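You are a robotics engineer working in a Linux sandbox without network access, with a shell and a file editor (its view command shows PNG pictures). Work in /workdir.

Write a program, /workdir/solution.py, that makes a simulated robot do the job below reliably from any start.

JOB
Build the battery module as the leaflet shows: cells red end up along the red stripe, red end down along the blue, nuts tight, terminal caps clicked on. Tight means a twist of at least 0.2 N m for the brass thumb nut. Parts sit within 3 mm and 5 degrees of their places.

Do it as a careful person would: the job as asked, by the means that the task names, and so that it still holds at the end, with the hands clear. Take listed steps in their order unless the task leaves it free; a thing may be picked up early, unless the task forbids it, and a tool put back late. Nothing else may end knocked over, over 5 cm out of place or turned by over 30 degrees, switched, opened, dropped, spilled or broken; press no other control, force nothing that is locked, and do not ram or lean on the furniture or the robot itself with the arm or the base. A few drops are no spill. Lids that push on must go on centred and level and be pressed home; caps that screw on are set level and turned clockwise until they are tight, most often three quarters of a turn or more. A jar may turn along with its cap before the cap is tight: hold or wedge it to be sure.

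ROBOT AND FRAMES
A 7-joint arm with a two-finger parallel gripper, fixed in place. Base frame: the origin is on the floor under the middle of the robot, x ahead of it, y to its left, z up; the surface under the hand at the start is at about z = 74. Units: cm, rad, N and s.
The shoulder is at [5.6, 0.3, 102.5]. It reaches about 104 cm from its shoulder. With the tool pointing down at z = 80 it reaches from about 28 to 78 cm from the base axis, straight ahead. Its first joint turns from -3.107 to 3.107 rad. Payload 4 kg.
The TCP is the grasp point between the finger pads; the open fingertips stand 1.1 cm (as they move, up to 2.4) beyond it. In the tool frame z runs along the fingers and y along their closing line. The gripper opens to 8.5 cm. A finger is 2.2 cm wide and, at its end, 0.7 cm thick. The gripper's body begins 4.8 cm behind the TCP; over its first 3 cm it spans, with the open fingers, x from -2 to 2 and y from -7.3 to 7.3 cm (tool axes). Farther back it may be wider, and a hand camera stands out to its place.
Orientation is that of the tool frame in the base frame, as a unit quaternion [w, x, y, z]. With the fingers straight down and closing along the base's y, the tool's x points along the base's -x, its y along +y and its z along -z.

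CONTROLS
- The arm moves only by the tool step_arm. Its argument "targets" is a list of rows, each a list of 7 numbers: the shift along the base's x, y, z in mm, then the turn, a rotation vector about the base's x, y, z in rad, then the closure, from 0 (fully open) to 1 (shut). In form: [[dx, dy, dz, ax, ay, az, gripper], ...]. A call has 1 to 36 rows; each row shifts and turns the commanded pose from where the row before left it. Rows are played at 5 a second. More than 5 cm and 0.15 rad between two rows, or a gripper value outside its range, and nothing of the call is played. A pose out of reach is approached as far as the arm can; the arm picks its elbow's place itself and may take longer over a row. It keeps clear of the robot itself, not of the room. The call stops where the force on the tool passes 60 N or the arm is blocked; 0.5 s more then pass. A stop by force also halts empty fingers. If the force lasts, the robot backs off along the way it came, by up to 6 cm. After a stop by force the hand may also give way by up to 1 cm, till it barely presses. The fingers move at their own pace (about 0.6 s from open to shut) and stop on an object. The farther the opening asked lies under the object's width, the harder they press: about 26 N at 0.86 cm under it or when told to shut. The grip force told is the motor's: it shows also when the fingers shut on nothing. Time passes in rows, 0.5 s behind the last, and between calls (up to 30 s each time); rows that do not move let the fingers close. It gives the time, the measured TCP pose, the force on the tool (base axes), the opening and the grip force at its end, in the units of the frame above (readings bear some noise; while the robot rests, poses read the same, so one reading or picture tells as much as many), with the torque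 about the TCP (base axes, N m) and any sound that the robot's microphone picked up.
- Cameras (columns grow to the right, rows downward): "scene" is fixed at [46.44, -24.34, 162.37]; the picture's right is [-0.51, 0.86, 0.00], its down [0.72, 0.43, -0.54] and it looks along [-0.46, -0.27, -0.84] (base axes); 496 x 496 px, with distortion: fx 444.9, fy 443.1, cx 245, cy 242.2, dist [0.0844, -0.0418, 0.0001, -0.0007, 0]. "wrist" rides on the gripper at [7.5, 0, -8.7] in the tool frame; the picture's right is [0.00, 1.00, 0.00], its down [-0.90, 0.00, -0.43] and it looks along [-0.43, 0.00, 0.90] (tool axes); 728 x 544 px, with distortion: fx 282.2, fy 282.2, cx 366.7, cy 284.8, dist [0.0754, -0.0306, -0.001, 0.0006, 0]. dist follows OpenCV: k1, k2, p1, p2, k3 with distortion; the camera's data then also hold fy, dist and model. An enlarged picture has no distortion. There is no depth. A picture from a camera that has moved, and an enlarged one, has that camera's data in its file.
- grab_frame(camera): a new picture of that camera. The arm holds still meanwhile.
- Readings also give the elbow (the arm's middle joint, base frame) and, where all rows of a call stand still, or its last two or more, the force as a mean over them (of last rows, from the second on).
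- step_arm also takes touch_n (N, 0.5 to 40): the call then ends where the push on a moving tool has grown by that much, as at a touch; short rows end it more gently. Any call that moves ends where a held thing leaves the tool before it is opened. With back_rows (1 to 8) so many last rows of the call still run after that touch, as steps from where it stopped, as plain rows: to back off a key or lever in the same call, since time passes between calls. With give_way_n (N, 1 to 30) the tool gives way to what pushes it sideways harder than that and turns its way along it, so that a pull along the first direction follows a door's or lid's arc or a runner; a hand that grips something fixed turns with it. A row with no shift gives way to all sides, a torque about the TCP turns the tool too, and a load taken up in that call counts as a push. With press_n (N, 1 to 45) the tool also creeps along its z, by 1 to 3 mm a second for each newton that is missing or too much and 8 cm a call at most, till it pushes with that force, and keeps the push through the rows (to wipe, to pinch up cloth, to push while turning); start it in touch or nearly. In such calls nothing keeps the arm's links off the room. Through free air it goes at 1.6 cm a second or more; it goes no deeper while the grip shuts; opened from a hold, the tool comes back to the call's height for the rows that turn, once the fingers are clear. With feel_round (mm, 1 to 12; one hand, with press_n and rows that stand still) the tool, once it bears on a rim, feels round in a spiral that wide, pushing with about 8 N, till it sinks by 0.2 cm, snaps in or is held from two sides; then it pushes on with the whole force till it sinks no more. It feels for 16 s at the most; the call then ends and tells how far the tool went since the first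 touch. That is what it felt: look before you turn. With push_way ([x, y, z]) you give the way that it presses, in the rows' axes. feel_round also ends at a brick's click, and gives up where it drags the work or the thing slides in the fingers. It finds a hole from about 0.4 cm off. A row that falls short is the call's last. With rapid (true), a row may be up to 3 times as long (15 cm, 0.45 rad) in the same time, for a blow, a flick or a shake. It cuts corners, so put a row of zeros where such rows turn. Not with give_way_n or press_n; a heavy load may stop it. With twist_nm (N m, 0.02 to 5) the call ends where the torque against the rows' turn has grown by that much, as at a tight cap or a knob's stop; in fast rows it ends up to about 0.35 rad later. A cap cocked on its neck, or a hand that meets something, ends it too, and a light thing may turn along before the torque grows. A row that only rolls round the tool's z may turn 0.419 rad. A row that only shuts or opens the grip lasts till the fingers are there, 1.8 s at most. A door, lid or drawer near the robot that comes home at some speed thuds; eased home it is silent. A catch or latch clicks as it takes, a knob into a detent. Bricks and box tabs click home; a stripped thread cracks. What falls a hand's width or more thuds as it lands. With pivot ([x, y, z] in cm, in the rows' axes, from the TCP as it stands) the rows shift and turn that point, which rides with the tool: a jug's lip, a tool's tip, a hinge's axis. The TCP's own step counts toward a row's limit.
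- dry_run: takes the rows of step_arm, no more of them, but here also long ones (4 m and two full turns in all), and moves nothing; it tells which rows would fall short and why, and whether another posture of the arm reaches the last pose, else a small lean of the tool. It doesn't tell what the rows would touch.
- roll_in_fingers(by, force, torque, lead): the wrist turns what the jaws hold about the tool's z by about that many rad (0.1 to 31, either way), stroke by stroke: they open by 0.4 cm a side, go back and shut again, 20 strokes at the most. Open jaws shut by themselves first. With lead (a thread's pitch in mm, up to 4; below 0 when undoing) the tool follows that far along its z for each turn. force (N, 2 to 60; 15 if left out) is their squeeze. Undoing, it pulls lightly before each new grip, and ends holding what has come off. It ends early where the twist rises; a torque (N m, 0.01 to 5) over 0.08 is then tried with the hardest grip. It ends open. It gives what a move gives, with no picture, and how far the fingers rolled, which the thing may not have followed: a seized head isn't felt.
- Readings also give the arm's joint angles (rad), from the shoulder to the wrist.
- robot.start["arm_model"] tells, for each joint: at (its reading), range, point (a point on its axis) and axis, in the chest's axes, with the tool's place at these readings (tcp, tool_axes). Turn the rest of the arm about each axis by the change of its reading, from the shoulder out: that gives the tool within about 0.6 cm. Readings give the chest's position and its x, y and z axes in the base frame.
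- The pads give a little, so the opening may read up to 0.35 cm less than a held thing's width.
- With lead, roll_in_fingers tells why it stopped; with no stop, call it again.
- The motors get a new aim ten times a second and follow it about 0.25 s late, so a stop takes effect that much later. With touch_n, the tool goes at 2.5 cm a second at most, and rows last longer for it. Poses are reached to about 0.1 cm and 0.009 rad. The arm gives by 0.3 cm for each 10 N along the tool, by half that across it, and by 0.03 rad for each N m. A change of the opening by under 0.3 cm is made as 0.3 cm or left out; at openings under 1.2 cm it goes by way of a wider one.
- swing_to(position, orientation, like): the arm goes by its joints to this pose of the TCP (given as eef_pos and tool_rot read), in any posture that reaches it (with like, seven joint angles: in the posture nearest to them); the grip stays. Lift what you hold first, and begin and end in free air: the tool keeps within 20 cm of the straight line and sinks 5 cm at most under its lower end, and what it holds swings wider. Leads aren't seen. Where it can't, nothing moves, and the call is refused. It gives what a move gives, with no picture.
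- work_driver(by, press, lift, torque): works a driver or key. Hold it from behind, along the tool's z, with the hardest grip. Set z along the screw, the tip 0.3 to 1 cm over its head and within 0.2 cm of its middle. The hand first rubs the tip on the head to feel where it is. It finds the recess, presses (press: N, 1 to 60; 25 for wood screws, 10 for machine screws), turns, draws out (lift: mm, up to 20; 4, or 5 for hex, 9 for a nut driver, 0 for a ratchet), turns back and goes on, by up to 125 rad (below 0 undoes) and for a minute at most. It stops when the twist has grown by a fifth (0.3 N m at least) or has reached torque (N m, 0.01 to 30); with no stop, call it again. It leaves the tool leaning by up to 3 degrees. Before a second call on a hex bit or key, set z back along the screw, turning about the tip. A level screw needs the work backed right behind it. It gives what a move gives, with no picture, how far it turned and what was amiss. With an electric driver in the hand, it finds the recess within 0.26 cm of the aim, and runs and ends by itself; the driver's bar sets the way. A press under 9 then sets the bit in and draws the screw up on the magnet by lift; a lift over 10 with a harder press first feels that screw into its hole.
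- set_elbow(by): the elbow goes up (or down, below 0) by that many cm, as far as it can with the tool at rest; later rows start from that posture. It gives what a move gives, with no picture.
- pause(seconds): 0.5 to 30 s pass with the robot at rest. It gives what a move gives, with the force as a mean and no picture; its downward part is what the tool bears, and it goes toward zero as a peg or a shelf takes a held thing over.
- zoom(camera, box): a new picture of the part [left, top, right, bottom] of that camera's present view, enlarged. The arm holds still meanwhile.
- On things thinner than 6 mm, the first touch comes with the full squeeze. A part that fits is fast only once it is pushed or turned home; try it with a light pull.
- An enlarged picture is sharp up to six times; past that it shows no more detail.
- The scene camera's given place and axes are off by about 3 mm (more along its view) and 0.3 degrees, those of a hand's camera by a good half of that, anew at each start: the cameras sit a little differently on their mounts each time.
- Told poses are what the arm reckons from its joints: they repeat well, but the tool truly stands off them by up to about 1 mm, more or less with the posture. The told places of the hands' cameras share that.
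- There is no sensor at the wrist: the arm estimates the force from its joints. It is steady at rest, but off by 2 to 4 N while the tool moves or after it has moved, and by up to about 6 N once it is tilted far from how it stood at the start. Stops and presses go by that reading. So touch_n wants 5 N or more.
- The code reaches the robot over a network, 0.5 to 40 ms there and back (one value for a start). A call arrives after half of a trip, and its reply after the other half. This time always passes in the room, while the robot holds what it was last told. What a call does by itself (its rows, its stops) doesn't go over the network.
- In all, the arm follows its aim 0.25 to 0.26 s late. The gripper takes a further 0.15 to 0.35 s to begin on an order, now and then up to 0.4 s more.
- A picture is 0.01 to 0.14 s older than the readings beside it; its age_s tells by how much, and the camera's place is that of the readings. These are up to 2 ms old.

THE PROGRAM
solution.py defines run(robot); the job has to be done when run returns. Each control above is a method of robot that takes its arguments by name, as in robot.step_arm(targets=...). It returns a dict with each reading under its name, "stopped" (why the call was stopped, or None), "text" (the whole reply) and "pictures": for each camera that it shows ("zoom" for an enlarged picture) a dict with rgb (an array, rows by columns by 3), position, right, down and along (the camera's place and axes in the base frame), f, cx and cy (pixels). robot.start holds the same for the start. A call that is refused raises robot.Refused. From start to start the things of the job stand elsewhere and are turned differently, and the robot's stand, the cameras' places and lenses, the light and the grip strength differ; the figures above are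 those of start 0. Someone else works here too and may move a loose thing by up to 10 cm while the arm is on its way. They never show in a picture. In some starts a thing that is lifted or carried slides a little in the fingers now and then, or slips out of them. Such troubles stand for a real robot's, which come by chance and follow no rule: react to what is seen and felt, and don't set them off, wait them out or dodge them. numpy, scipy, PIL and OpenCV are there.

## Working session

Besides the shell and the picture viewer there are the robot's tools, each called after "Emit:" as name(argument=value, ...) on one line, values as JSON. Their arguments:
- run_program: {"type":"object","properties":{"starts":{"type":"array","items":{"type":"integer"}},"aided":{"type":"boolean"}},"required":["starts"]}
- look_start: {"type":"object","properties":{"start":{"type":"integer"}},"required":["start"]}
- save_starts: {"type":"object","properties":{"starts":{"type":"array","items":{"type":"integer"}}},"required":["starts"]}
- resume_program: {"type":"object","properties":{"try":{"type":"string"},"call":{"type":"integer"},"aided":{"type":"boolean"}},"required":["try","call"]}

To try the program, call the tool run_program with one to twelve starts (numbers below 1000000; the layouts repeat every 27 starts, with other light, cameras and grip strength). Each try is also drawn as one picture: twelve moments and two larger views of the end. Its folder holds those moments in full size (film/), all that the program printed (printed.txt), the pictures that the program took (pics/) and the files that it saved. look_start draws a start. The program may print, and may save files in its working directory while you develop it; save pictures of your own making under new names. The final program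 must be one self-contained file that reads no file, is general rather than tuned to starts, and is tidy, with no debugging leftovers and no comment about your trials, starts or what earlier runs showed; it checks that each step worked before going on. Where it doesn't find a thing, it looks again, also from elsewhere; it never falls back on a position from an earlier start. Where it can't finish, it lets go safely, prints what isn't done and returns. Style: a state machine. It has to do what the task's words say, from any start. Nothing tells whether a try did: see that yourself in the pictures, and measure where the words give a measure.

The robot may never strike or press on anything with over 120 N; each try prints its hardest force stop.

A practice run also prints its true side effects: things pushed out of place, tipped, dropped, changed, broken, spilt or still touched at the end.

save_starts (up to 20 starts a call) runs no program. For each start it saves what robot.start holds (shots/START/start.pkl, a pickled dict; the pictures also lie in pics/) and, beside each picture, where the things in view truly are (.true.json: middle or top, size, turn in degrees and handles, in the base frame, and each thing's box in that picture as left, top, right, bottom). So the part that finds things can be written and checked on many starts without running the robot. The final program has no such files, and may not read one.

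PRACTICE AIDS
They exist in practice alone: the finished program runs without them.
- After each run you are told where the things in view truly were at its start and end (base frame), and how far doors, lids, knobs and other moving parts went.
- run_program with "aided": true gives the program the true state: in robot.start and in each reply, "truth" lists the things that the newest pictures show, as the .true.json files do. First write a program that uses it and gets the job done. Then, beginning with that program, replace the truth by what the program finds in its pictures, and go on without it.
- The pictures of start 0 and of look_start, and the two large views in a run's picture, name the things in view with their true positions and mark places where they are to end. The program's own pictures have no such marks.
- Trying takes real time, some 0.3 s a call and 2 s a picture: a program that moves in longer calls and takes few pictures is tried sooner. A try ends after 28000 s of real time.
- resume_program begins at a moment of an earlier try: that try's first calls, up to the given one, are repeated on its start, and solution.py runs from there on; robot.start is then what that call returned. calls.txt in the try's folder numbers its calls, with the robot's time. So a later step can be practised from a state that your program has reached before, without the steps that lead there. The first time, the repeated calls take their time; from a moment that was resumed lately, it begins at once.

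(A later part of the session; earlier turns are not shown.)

View /workdir/out/a.png

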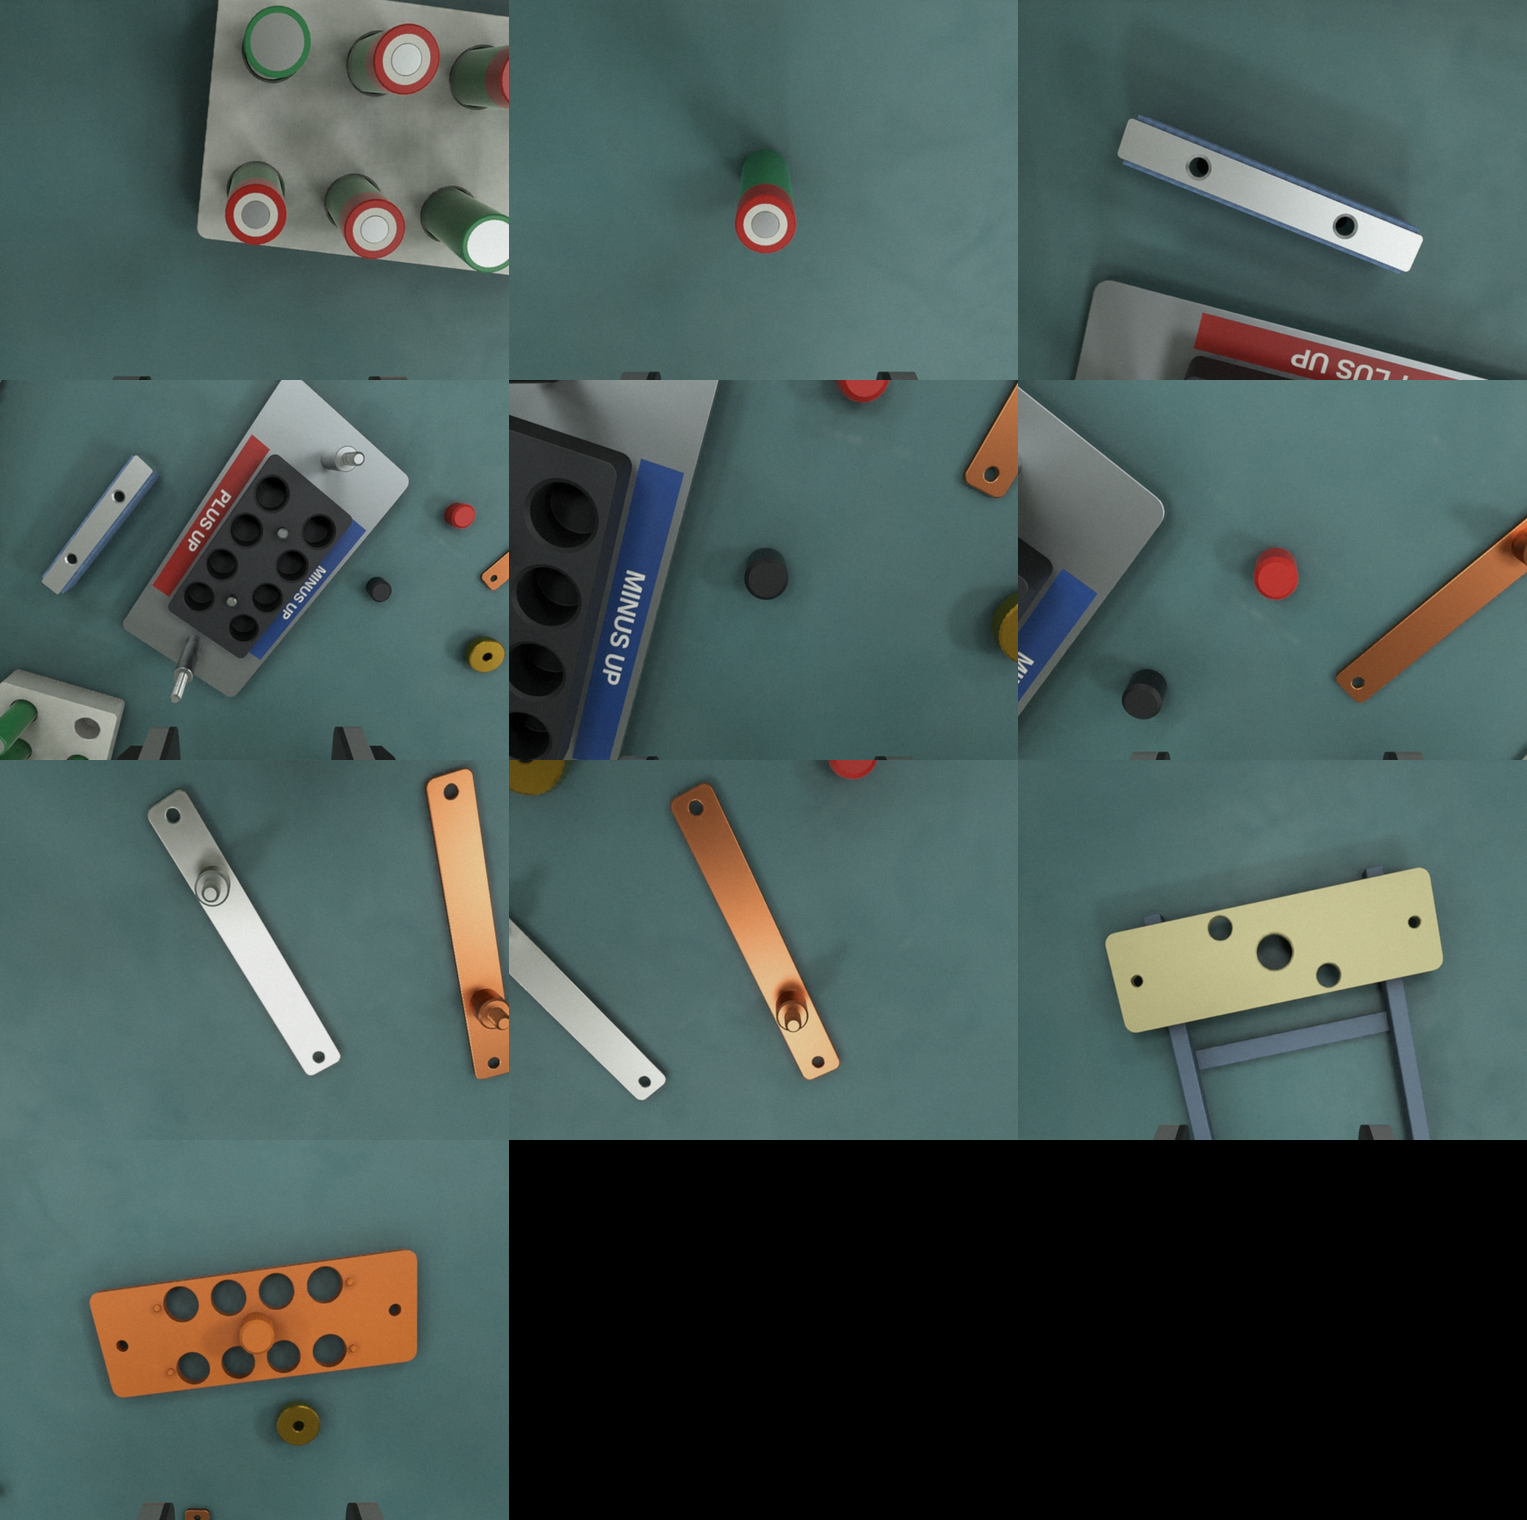

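```bash
mkdir -p /workdir/src && cd /workdir/src && cat > 10_core.py <<'E'
"""Builds the battery module of the leaflet with one arm and its cameras.

Lengths are in cm, angles in rad, forces in N. A pose is a 4x4 matrix.

Parts are found by their colours and measured by fitting their edges. Each one is
taken with a grip that suits both its present and its final place, measured again
in the fingers, lowered by touch and checked in a picture.
"""
import itertools
from dataclasses import dataclass

import cv2
import numpy as np
from scipy.optimize import least_squares
from scipy.spatial.transform import Rotation

UP = np.array([0.0, 0.0, 1.0])
NOMINAL_TABLE = 74.0


# ---------------------------------------------------------------- poses and solids

def turn(vector):
    return Rotation.from_rotvec(vector).as_matrix()


def turn_vector(matrix):
    return Rotation.from_matrix(matrix).as_rotvec()


def pose(place=(0, 0, 0), axes=None):
    result = np.eye(4)
    result[:3, 3] = place
    if axes is not None:
        result[:3, :3] = axes
    return result


def at(x=0.0, y=0.0, z=0.0, yaw=0.0):
    return pose((x, y, z), turn(UP * yaw))


def about_x(angle):
    return pose(axes=turn([angle, 0, 0]))


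def about_y(angle):
    return pose(axes=turn([0, angle, 0]))


def inverse(T):
    return pose(-T[:3, :3].T @ T[:3, 3], T[:3, :3].T)


def carry(T, points):
    return np.asarray(points) @ T[:3, :3].T + T[:3, 3]


def shifted(T, shift):
    return pose(T[:3, 3] + shift, T[:3, :3])


def yaw_of(T):
    return np.arctan2(T[1, 0], T[0, 0])


def wrap(angle):
    return (angle + np.pi) % (2 * np.pi) - np.pi


def unit(vectors):
    vectors = np.asarray(vectors, float)
    return vectors / np.maximum(np.linalg.norm(vectors, axis=-1, keepdims=True), 1e-9)


def distance(a, b):
    return float(np.linalg.norm(np.subtract(a, b)))


def angle_between(a, b):
    return float(np.arccos(np.clip(unit(a) @ unit(b), -1, 1)))


def shortest_turn(a, b):
    """Rotation vector that takes direction a to direction b."""
    return unit(np.cross(a, b)) * angle_between(a, b)


def ramp(values, zero, one):
    return np.clip((values - zero) / (one - zero), 0, 1)


class Solids:
    """A set of boxes and cylinders (round about their own z)."""

    def __init__(self, poses=(), halves=(), rounds=()):
        self.poses = np.reshape(poses, (-1, 4, 4)).astype(float)
        self.halves = np.reshape(halves, (-1, 3)).astype(float)
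        self.rounds = np.array(rounds, bool)

    def __add__(self, other):
        return Solids(np.concatenate([self.poses, other.poses]),
                      np.concatenate([self.halves, other.halves]),
                      np.concatenate([self.rounds, other.rounds]))

    def __iter__(self):
        return zip(self.poses, self.halves, self.rounds)

    @staticmethod
    def box(low, high, is_round=False):
        return Solids(pose(np.add(low, high) / 2), np.abs(np.subtract(high, low)) / 2, [is_round])

    def moved(self, T):
        return Solids(T @ self.poses, self.halves, self.rounds)

    def hulls(self, grow=0.0):
        """Corner points of each solid."""
        angles = np.arange(12) * np.pi / 6
        disc = [(np.cos(a), np.sin(a), z) for a in angles for z in (-1, 1)]
        cube = list(itertools.product((-1, 1), repeat=3))
        return [carry(T, np.array(disc if is_round else cube) * (half + grow)) for T, half, is_round in self]

    def skin(self, pitch):
        """Points spread over the surfaces."""
        points = []
        for T, half, is_round in self:
            axes = [np.linspace(-1, 1, int(np.ceil(2 * h / pitch)) + 1) for h in half]
            grid = np.stack(np.meshgrid(*axes), -1).reshape(-1, 3)
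            grid = grid[np.abs(grid).max(1) > 0.999]
            if is_round:
                grid[:, :2] /= np.maximum(1, np.linalg.norm(grid[:, :2], axis=1, keepdims=True))
            points.append(carry(T, grid * half))
        return np.concatenate(points)

    def gap(self, points, limit=5.0):
        """Distance of each point from the nearest solid (negative inside), up to limit."""
        flat = np.reshape(points, (-1, 3))
        low, high = flat.min(0) - limit, flat.max(0) + limit
        gaps = np.full(len(flat), limit)
        for T, half, is_round in self:
            extent = np.abs(T[:3, :3]) @ half
            if np.any(T[:3, 3] + extent < low) or np.any(T[:3, 3] - extent > high):
                continue
            local = np.abs((flat - T[:3, 3]) @ T[:3, :3])
            if is_round:
                out = np.c_[np.hypot(local[:, 0], local[:, 1]) - half[0], local[:, 2] - half[2]]
            else:
                out = local - half
            gaps = np.minimum(gaps, np.linalg.norm(np.maximum(out, 0), axis=1) + np.minimum(out.max(1), 0))
        return gaps.reshape(np.shape(points)[:-1])

    def crossed(self, starts, ends, grow=-0.03):
        """Which of the segments pass through a solid."""
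        starts, ends = np.broadcast_arrays(starts, ends)
        hit = np.zeros(len(starts), bool)
        for T, half, is_round in self:
            half = np.maximum(half + grow, 0.01)
            origin = (starts - T[:3, 3]) @ T[:3, :3]
            way = (ends - starts) @ T[:3, :3]
            way[np.abs(way) < 1e-9] = 1e-9
            near, far = (-half * np.sign(way) - origin) / way, (half * np.sign(way) - origin) / way
            enter, leave = np.maximum(near.max(1), 0), np.minimum(far.min(1), 1)
            if is_round:
                speed = (way[:, :2] ** 2).sum(1)
                closest = -(origin[:, :2] * way[:, :2]).sum(1) / speed
                along = np.clip(closest, enter, np.maximum(enter, leave))
                inside = ((origin[:, :2] + along[:, None] * way[:, :2]) ** 2).sum(1) < half[0] ** 2
                hit |= (enter < leave) & inside
            else:
                hit |= enter < leave
        return hit


# ---------------------------------------------------------------- the hand's body

FULL_OPENING = 8.52
WRIST_EYE = np.array([7.5, 0.0, -8.7])


def tip_depth(opening):
    """How far the fingertips stand beyond the TCP."""
    return 2.45 - 0.0237 * (opening - 1) ** 2


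def finger_solids(opening):
    tip, inner = tip_depth(opening), opening / 2
    solids = Solids()
    for side in (1, -1):
        solids += Solids.box((-1.1, side * inner, tip - 0.7), (1.1, side * (inner + 0.7), tip))
        solids += Solids.box((-1.1, side * inner, tip - 4.2), (1.1, side * (inner + 1.35), tip - 0.7))
    return solids


def knuckle_solids(opening):
    tip, inner = tip_depth(opening), opening / 2
    solids = Solids.box((-2.0, -min(inner + 5.6, 7.3), -8.0), (2.0, min(inner + 5.6, 7.3), -4.8))
    for side in (1, -1):
        solids += Solids.box((-1.9, side * max(inner - 1.0, 0), -4.8),
                             (1.9, side * min(inner + 3.6, 7.3), tip - 4.0))
    return solids


def palm_solids():
    return Solids.box((-3.8, -4.3, -14.0), (3.8, 4.3, -7.8))


def wrist_solids():
    return (Solids.box((3.8, -2.6, -12.5), (10.3, 2.6, -8.0))
            + Solids.box((3.5, -4.7, -18.0), (8.6, 4.7, -13.5))
            + Solids.box((-6.1, -2.6, -12.5), (-3.5, 2.6, -8.0))
            + Solids.box((-4.7, -4.7, -35.0), (4.7, 4.7, -14.0), True))
E
cat > 20_shapes.py <<'E'


# ---------------------------------------------------------------- the parts

SOCKETS = [(x, y) for y in (1.8, -1.8) for x in (-3.9, -1.3, 1.3, 3.9)]
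TRAY_HOLES = [(x, y) for y in (2.4, -2.4) for x in (-5.4, -1.8, 1.8, 5.4)]
CELL_LENGTH, CELL_RADIUS = 6.5, 0.9
POST_X, POST_TOP = 7.6, 10.0
RED_END_DOWN = at(z=CELL_LENGTH) @ about_x(np.pi)


def sphere_directions(count):
    index = np.arange(count) + 0.5
    z, angle = 1 - 2 * index / count, index * np.pi * (3 - np.sqrt(5))
    return np.c_[np.sqrt(1 - z * z) * np.cos(angle), np.sqrt(1 - z * z) * np.sin(angle), z]


DIRECTIONS = sphere_directions(400)


def circle(x, y, z, radius, count):
    angles = (np.arange(count) + 0.5) * 2 * np.pi / count
    return np.c_[x + radius * np.cos(angles), y + radius * np.sin(angles), np.full(count, z)]


def lattice(xs, ys, zs):
    return np.stack(np.meshgrid(xs, ys, zs), -1).reshape(-1, 3).astype(float)


def border(length, width, z, pitch, corner=0.0):
    """Points along the sides of a rectangle, and the sides' directions."""
    xs, ys = (np.linspace(corner - size / 2, size / 2 - corner, max(3, int(size / pitch)))
              for size in (length, width))
    long_sides, ends = lattice(xs, (-width / 2, width / 2), z), lattice((-length / 2, length / 2), ys, z)
    ways = [(1, 0, 0)] * len(long_sides) + [(0, 1, 0)] * len(ends)
    return np.vstack([long_sides, ends]), np.array(ways, float)


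class Shape:
    """What a part looks like: solids, edges, round walls and patches of colour."""

    def __init__(self):
        self.solids = Solids()
        self.edges = np.zeros((0, 7))        # point, direction, weight
        self.walls = []                      # pose, radius and length of each cylinder
        self.patches = []                    # colour, points, whether they lie beside the part
        self._sight = None

    def add_edges(self, points, ways, weight):
        self.edges = np.vstack([self.edges, np.c_[points, ways, np.full(len(points), weight)]])

    def ring(self, x, y, z, radius, weight=1.0):
        points = circle(x, y, z, radius, 16 if radius < 0.5 else 28)
        self.add_edges(points, np.cross(UP, unit(points - (x, y, z))), weight)

    def outline(self, length, width, z, corner, y=0.0, weight=1.0):
        points, ways = border(length, width, z, 0.4, corner)
        self.add_edges(points + (0, y, 0), ways, weight)

    def slab(self, length, width, bottom, top, corner):
        self.solids += Solids.box((-length / 2, -width / 2, bottom), (length / 2, width / 2, top))
        self.outline(length, width, top, corner)
        self.outline(length, width, bottom, corner, weight=0.4)

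    def rod(self, x, y, bottom, top, radius, top_radius=None):
        chamfer = 0.0 if top_radius is None else radius - top_radius
        self.solids += Solids.box((x - radius, y - radius, bottom), (x + radius, y + radius, top - chamfer), True)
        self.walls.append((at(x, y, bottom), radius, top - chamfer - bottom))
        self.ring(x, y, top, radius - chamfer)
        self.ring(x, y, bottom, radius, 0.4)

    def paint(self, colour, *points):
        self.patches.append((colour, np.vstack(points), False))

    def surround(self, *points, colour='ground'):
        self.patches.append((colour, np.vstack(points), True))

    def include(self, other, T):
        """Adds another part's solids and edges."""
        self.solids += other.solids.moved(T)
        self.edges = np.vstack([self.edges, np.c_[carry(T, other.edges[:, :3]),
                                                  other.edges[:, 3:6] @ T[:3, :3].T, other.edges[:, 6]]])
        self.walls += [(T @ place, radius, length) for place, radius, length in other.walls]

    def edges_from(self, eye):
        """The fixed edges and the outlines of the round walls, as seen from eye."""
        edges = [self.edges]
        for T, radius, length in self.walls:
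            x, y, _ = carry(inverse(T), eye)
            if np.hypot(x, y) > 1.3 * radius:
                heights = np.linspace(0.12, 0.88, max(3, int(length / 0.22))) * length
                for side in (1, -1):
                    angle = np.arctan2(y, x) + side * np.arccos(radius / np.hypot(x, y))
                    points = carry(T, lattice(radius * np.cos(angle), radius * np.sin(angle), heights))
                    edges.append(np.c_[points, np.tile([*T[:3, 2], 1.0], (len(points), 1))])
        return np.vstack(edges)

    @property
    def spots(self):
        return np.vstack([points for _, points, _ in self.patches])

    @property
    def sight(self):
        """For each of DIRECTIONS, which spots show their colour."""
        if self._sight is None:
            columns = []
            for _, points, beside in self.patches:
                starts, rays = np.tile(points, (len(DIRECTIONS), 1)), np.repeat(DIRECTIONS * 60, len(points), 0)
                if beside:
                    hidden = self.solids.crossed(starts - rays, starts + rays, 0.2)
                else:
                    hidden = self.solids.crossed(starts + rays / 600, starts + rays, -0.005)
                columns.append(~hidden.reshape(len(DIRECTIONS), -1))
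            self._sight = np.hstack(columns)
        return self._sight


def away_from(points, holes, radius):
    return points[np.all(np.linalg.norm(points[:, None, :2] - np.array(holes), axis=2) > radius, axis=1)]


def spread(half, count):
    return np.linspace(-half, half, count)


def base_shape():
    shape = Shape()
    shape.slab(19.6, 10.0, 0, 1.2, 1.0)
    shape.slab(11.6, 6.2, 1.2, 3.6, 0.6)
    for x, y in SOCKETS:
        shape.ring(x, y, 3.47, 0.93, 0.6)
    for side in (1, -1):
        shape.outline(11.6, 1.4, 1.2, 0.15, y=4.0 * side)
        shape.rod(2.6 * side, 0, 3.6, 4.5, 0.29, 0.2)
        shape.rod(POST_X * side, 0, 1.2, 7.0, 0.6)
        shape.rod(POST_X * side, 0, 7.0, POST_TOP, 0.3, 0.2)
    shape.paint('dark', lattice(spread(5.3, 7), (-2.6, -1.0, 1.0, 2.6), 3.6))
    shape.paint('metal', lattice((-9.1, -6.6, 6.6, 9.1), (-4.3, -2.2, 2.2, 4.3), 1.2))
    stripe = lattice((-5.2, -4.4, -3.6, 3.6, 4.4, 5.2), (3.75, 4.3), 1.2)
    shape.paint('blue', stripe)
    shape.paint('red', stripe * (1, -1, 1))
    shape.surround(border(21.0, 11.4, (0.1, 1.2), 2.5)[0])
    return shape


def cooler_shape():
    shape = Shape()
    shape.slab(10.4, 1.3, 0, 2.6, 0.3)
    shape.solids += Solids.box((-5.0, -0.8, 0.1), (5.0, 0.8, 2.5))
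    for side in (1, -1):
        shape.ring(2.6 * side, 0, 2.6, 0.42)
        shape.ring(2.6 * side, 0, 2.48, 0.3, 0.5)
        for z in (0.1, 2.5):
            points = lattice(spread(4.7, 24), 0.8 * side, z)
            shape.add_edges(points, np.tile((1.0, 0, 0), (len(points), 1)), 0.5)
    shape.paint('metal', lattice((-4.8, -3.8, -1.4, 0, 1.4, 3.8, 4.8), (-0.3, 0.3), 2.6))
    shape.paint('blue', lattice(spread(4.5, 6), (-0.8, 0.8), (0.8, 1.8)))
    shape.surround(border(11.4, 2.6, (0.1, 2.6), 1.3)[0])
    return shape


def cell_shape():
    shape = Shape()
    shape.rod(0, 0, 0, CELL_LENGTH, CELL_RADIUS)
    shape.edges[:, 6] = 1.0
    shape.ring(0, 0, CELL_LENGTH, 0.66)
    shape.ring(0, 0, CELL_LENGTH, 0.405, 0.5)
    shape.ring(0, 0, 0, 0.736)
    shape.paint('green', *(circle(0, 0, z, CELL_RADIUS, 8) for z in (0.5, 1.4, 2.6, 3.8)), circle(0, 0, 0, 0.82, 8))
    shape.paint('red', circle(0, 0, 6.0, CELL_RADIUS, 10), circle(0, 0, CELL_LENGTH, 0.78, 10))
    shape.paint('metal', circle(0, 0, 0, 0.35, 6), circle(0, 0, CELL_LENGTH, 0.3, 6))
    shape.surround(*(circle(0, 0, z, 1.35, 10) for z in (0, 3.25, CELL_LENGTH)), colour='not cell')
    return shape


def frame_shape():
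    shape = Shape()
    shape.slab(17.6, 6.0, 0, 0.9, 0.7)
    shape.rod(0, 0, 0.9, 3.2, 0.85, 0.75)
    for x, y in SOCKETS:
        shape.ring(x, y, 0.9, 0.95)
    for side in (1, -1):
        shape.ring(POST_X * side, 0, 0.9, 0.32, 2.0)
    top = lattice(spread(8.2, 12), (-2.5, -0.4, 0.4, 2.5), 0.9)
    shape.paint('orange', away_from(away_from(top, SOCKETS, 1.25), [(-POST_X, 0), (POST_X, 0)], 0.65))
    shape.paint('not orange', [(x, y, 0.45) for x, y in SOCKETS] + UP * 0.45)
    shape.surround(border(18.8, 7.2, (0, 0.9), 2.0)[0])
    return shape


def bar_shape():
    shape = Shape()
    shape.slab(11.6, 1.55, 0, 0.3, 0.4)
    shape.rod(2.6, 0, 0.3, 1.6, 0.6, 0.52)
    shape.rod(2.6, 0, 1.6, 2.6, 0.3, 0.2)
    for side in (1, -1):
        shape.ring(5.2 * side, 0, 0.3, 0.235, 2.0)
    shape.paint('bar', away_from(lattice(spread(5.4, 12), (-0.45, 0.45), 0.3), [(2.6, 0)], 0.8))
    shape.surround(border(12.5, 2.45, 0.15, 1.0)[0])
    return shape


def clamp_shape():
    shape = Shape()
    shape.slab(17.6, 5.4, 0, 0.8, 0.7)
    shape.ring(0, 0, 0.8, 0.955)
    for side in (1, -1):
        shape.ring(2.6 * side, -1.8 * side, 0.8, 0.645)
        shape.ring(POST_X * side, 0, 0.8, 0.31, 2.0)
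    holes = [(0, 0), (2.6, -1.8), (-2.6, 1.8), (POST_X, 0), (-POST_X, 0)]
    shape.paint('yellow', away_from(lattice(spread(8.2, 10), (-2.2, 0, 2.2), 0.8), holes, 1.2))
    shape.paint('not yellow', np.array([(x, y, 0.8) for x, y in holes[:3]]))
    shape.surround(border(18.8, 6.6, (0, 0.8), 2.0)[0])
    return shape


def nut_shape():
    shape = Shape()
    shape.rod(0, 0, 0, 1.4, 1.29, 1.257)
    shape.ring(0, 0, 1.4, 0.34, 1.5)
    shape.ring(0, 0, 0, 0.34, 1.5)
    shape.paint('yellow', *(circle(0, 0, z, r, 10) for z, r in ((1.4, 0.9), (0.7, 1.29), (0, 0.9))))
    shape.surround(circle(0, 0, 0, 1.75, 14), circle(0, 0, 1.4, 1.75, 14))
    return shape


def cap_shape(colour):
    shape = Shape()
    shape.rod(0, 0, 0, 1.5, 0.75, 0.6)
    shape.ring(0, 0, 1.35, 0.75, 0.7)
    shape.paint(colour, circle(0, 0, 1.5, 0.4, 8), circle(0, 0, 0.5, 0.75, 10), circle(0, 0, 1.0, 0.75, 10),
                circle(0, 0, 0, 0.55, 8))
    shape.surround(circle(0, 0, 0, 1.2, 12), circle(0, 0, 1.4, 1.2, 12))
    return shape


def tray_shape():
    shape = Shape()
    shape.slab(14.8, 8.8, 0, 2.4, 0.6)
    for x, y in TRAY_HOLES:
        shape.ring(x, y, 2.4, 0.97, 0.5)
    top = lattice((-6.9, -3.6, 0, 3.6, 6.9), (-3.9, -1.3, 0, 1.3, 3.9), 2.4)
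    shape.paint('tray or cell', top)
    shape.paint('metal', top)
    shape.surround(border(16.0, 10.0, (0, 2.4), 2.0)[0], colour='ground or cell')
    return shape


def rack_shape():
    shape = Shape()
    shape.solids += Solids.box((-6.2, -0.6, 0), (6.2, 0.6, 0.8))
    for side in (1, -1):
        rail = Shape()
        rail.slab(0.95, 16.8, 0, 1.2, 0.2)
        shape.include(rail, at(6.2 * side))
    shape.paint('blue', lattice((-6.2, 6.2), spread(7.8, 11), 1.2))
    shape.paint('blue', lattice(spread(4.8, 7), 0, 0.8))
    shape.surround(lattice((-7.5, -4.9, 4.9, 7.5), (-7.5, -5, -2.5, 2.5, 5, 7.5), 0.6),
                   lattice((-6.2, 6.2), (-9.2, 9.2), 0.6), lattice((-3, 0, 3), (-1.5, 1.5), 0.4), colour='table')
    return shape


def leaflet_shape():
    """The stand with the leaflet. Its origin is the middle of the front foot; it leans toward +y."""
    face = Shape()
    face.solids += Solids.box((-21.2, 0, -0.4), (21.2, 29.7, 0))
    face.outline(42.4, 29.7, 0, 0.5, y=14.85)
    lean = about_x(1.1)
    shape = Shape()
    shape.include(face, lean)
    shape.solids += Solids.box((-21.2, 6.0, 0), (21.2, 19.0, 11.0))
    shape.paint('not table', carry(lean, lattice(spread(20.0, 11), (0.9, 5.0, 12.0), 0)))
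    shape.paint('paper', carry(lean, lattice(spread(20.0, 14), (0.6, 2.0), 0)))
    shape.surround(lattice(spread(20.0, 14), -1.0, 0))
    shape.surround(lattice((-22.6, 22.6), (0, 0.7, 1.5), 0))
    return shape


@dataclass(frozen=True)
class Kind:
    shape: Shape
    count: int
    seed: tuple             # colour by which it is sought, and the heights at which that shows
    rests: tuple            # the poses in which it can stand or lie on the table
    span: float             # turn about the vertical after which it looks the same
    radius: float


def on_side(radius):
    return at(z=radius) @ about_y(np.pi / 2)


UPRIGHT = np.eye(4)
KINDS = {
    'leaflet': Kind(leaflet_shape(), 1, ('paper', (0.0,)), (UPRIGHT,), 2 * np.pi, 22.0),
    'base': Kind(base_shape(), 1, ('dark', (3.6,)), (UPRIGHT,), 2 * np.pi, 11.0),
    'frame': Kind(frame_shape(), 1, ('orange', (1.5,)), (at(z=0.6),), np.pi, 9.3),
    'clamp': Kind(clamp_shape(), 1, ('yellow', (2.0,)), (at(z=1.2),), np.pi, 9.2),
    'tray': Kind(tray_shape(), 1, ('tray or cell', (2.4,)), (UPRIGHT,), np.pi, 8.6),
    'cell': Kind(cell_shape(), 8, ('cell', (0.9, 3.5, 6.5)), (UPRIGHT, RED_END_DOWN), 0.0, 0.9),
    'cooler': Kind(cooler_shape(), 1, ('metal', (2.6,)), (UPRIGHT,), np.pi, 5.3),
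    'bar': Kind(bar_shape(), 2, ('bar', (0.3,)), (UPRIGHT,), np.pi, 5.9),
    'nut': Kind(nut_shape(), 2, ('yellow', (1.4,)), (UPRIGHT,), 0.0, 1.3),
    'red cap': Kind(cap_shape('red'), 1, ('red', (1.3,)), (UPRIGHT,), 0.0, 0.75),
    'black cap': Kind(cap_shape('dark'), 1, ('dark', (1.3,)), (UPRIGHT,), 0.0, 0.75),
    'rack': Kind(rack_shape(), 1, ('blue', (0.8,)), (UPRIGHT,), np.pi, 10.5),
}
E
cd /workdir; python - <<'E'
import pickle,numpy as np
for s in (0,2,3,7,9,10):
    L=pickle.load(open(f'runs/008_start{s}/log.pkl','rb'))
    print(s,[(t['name'],t['centre'],t['size'],t['yaw'],t['tilt']) for t in L[0]['all'] if any(k in t['name'] for k in('leaf','rack','tray','nut'))])
E
grep -h -o '"name": "[^"]*leaf[^}]*' shots/*/pics/*.true.json | head -5
```

```text
0 []
2 []
3 []
7 []
9 []
10 []
```

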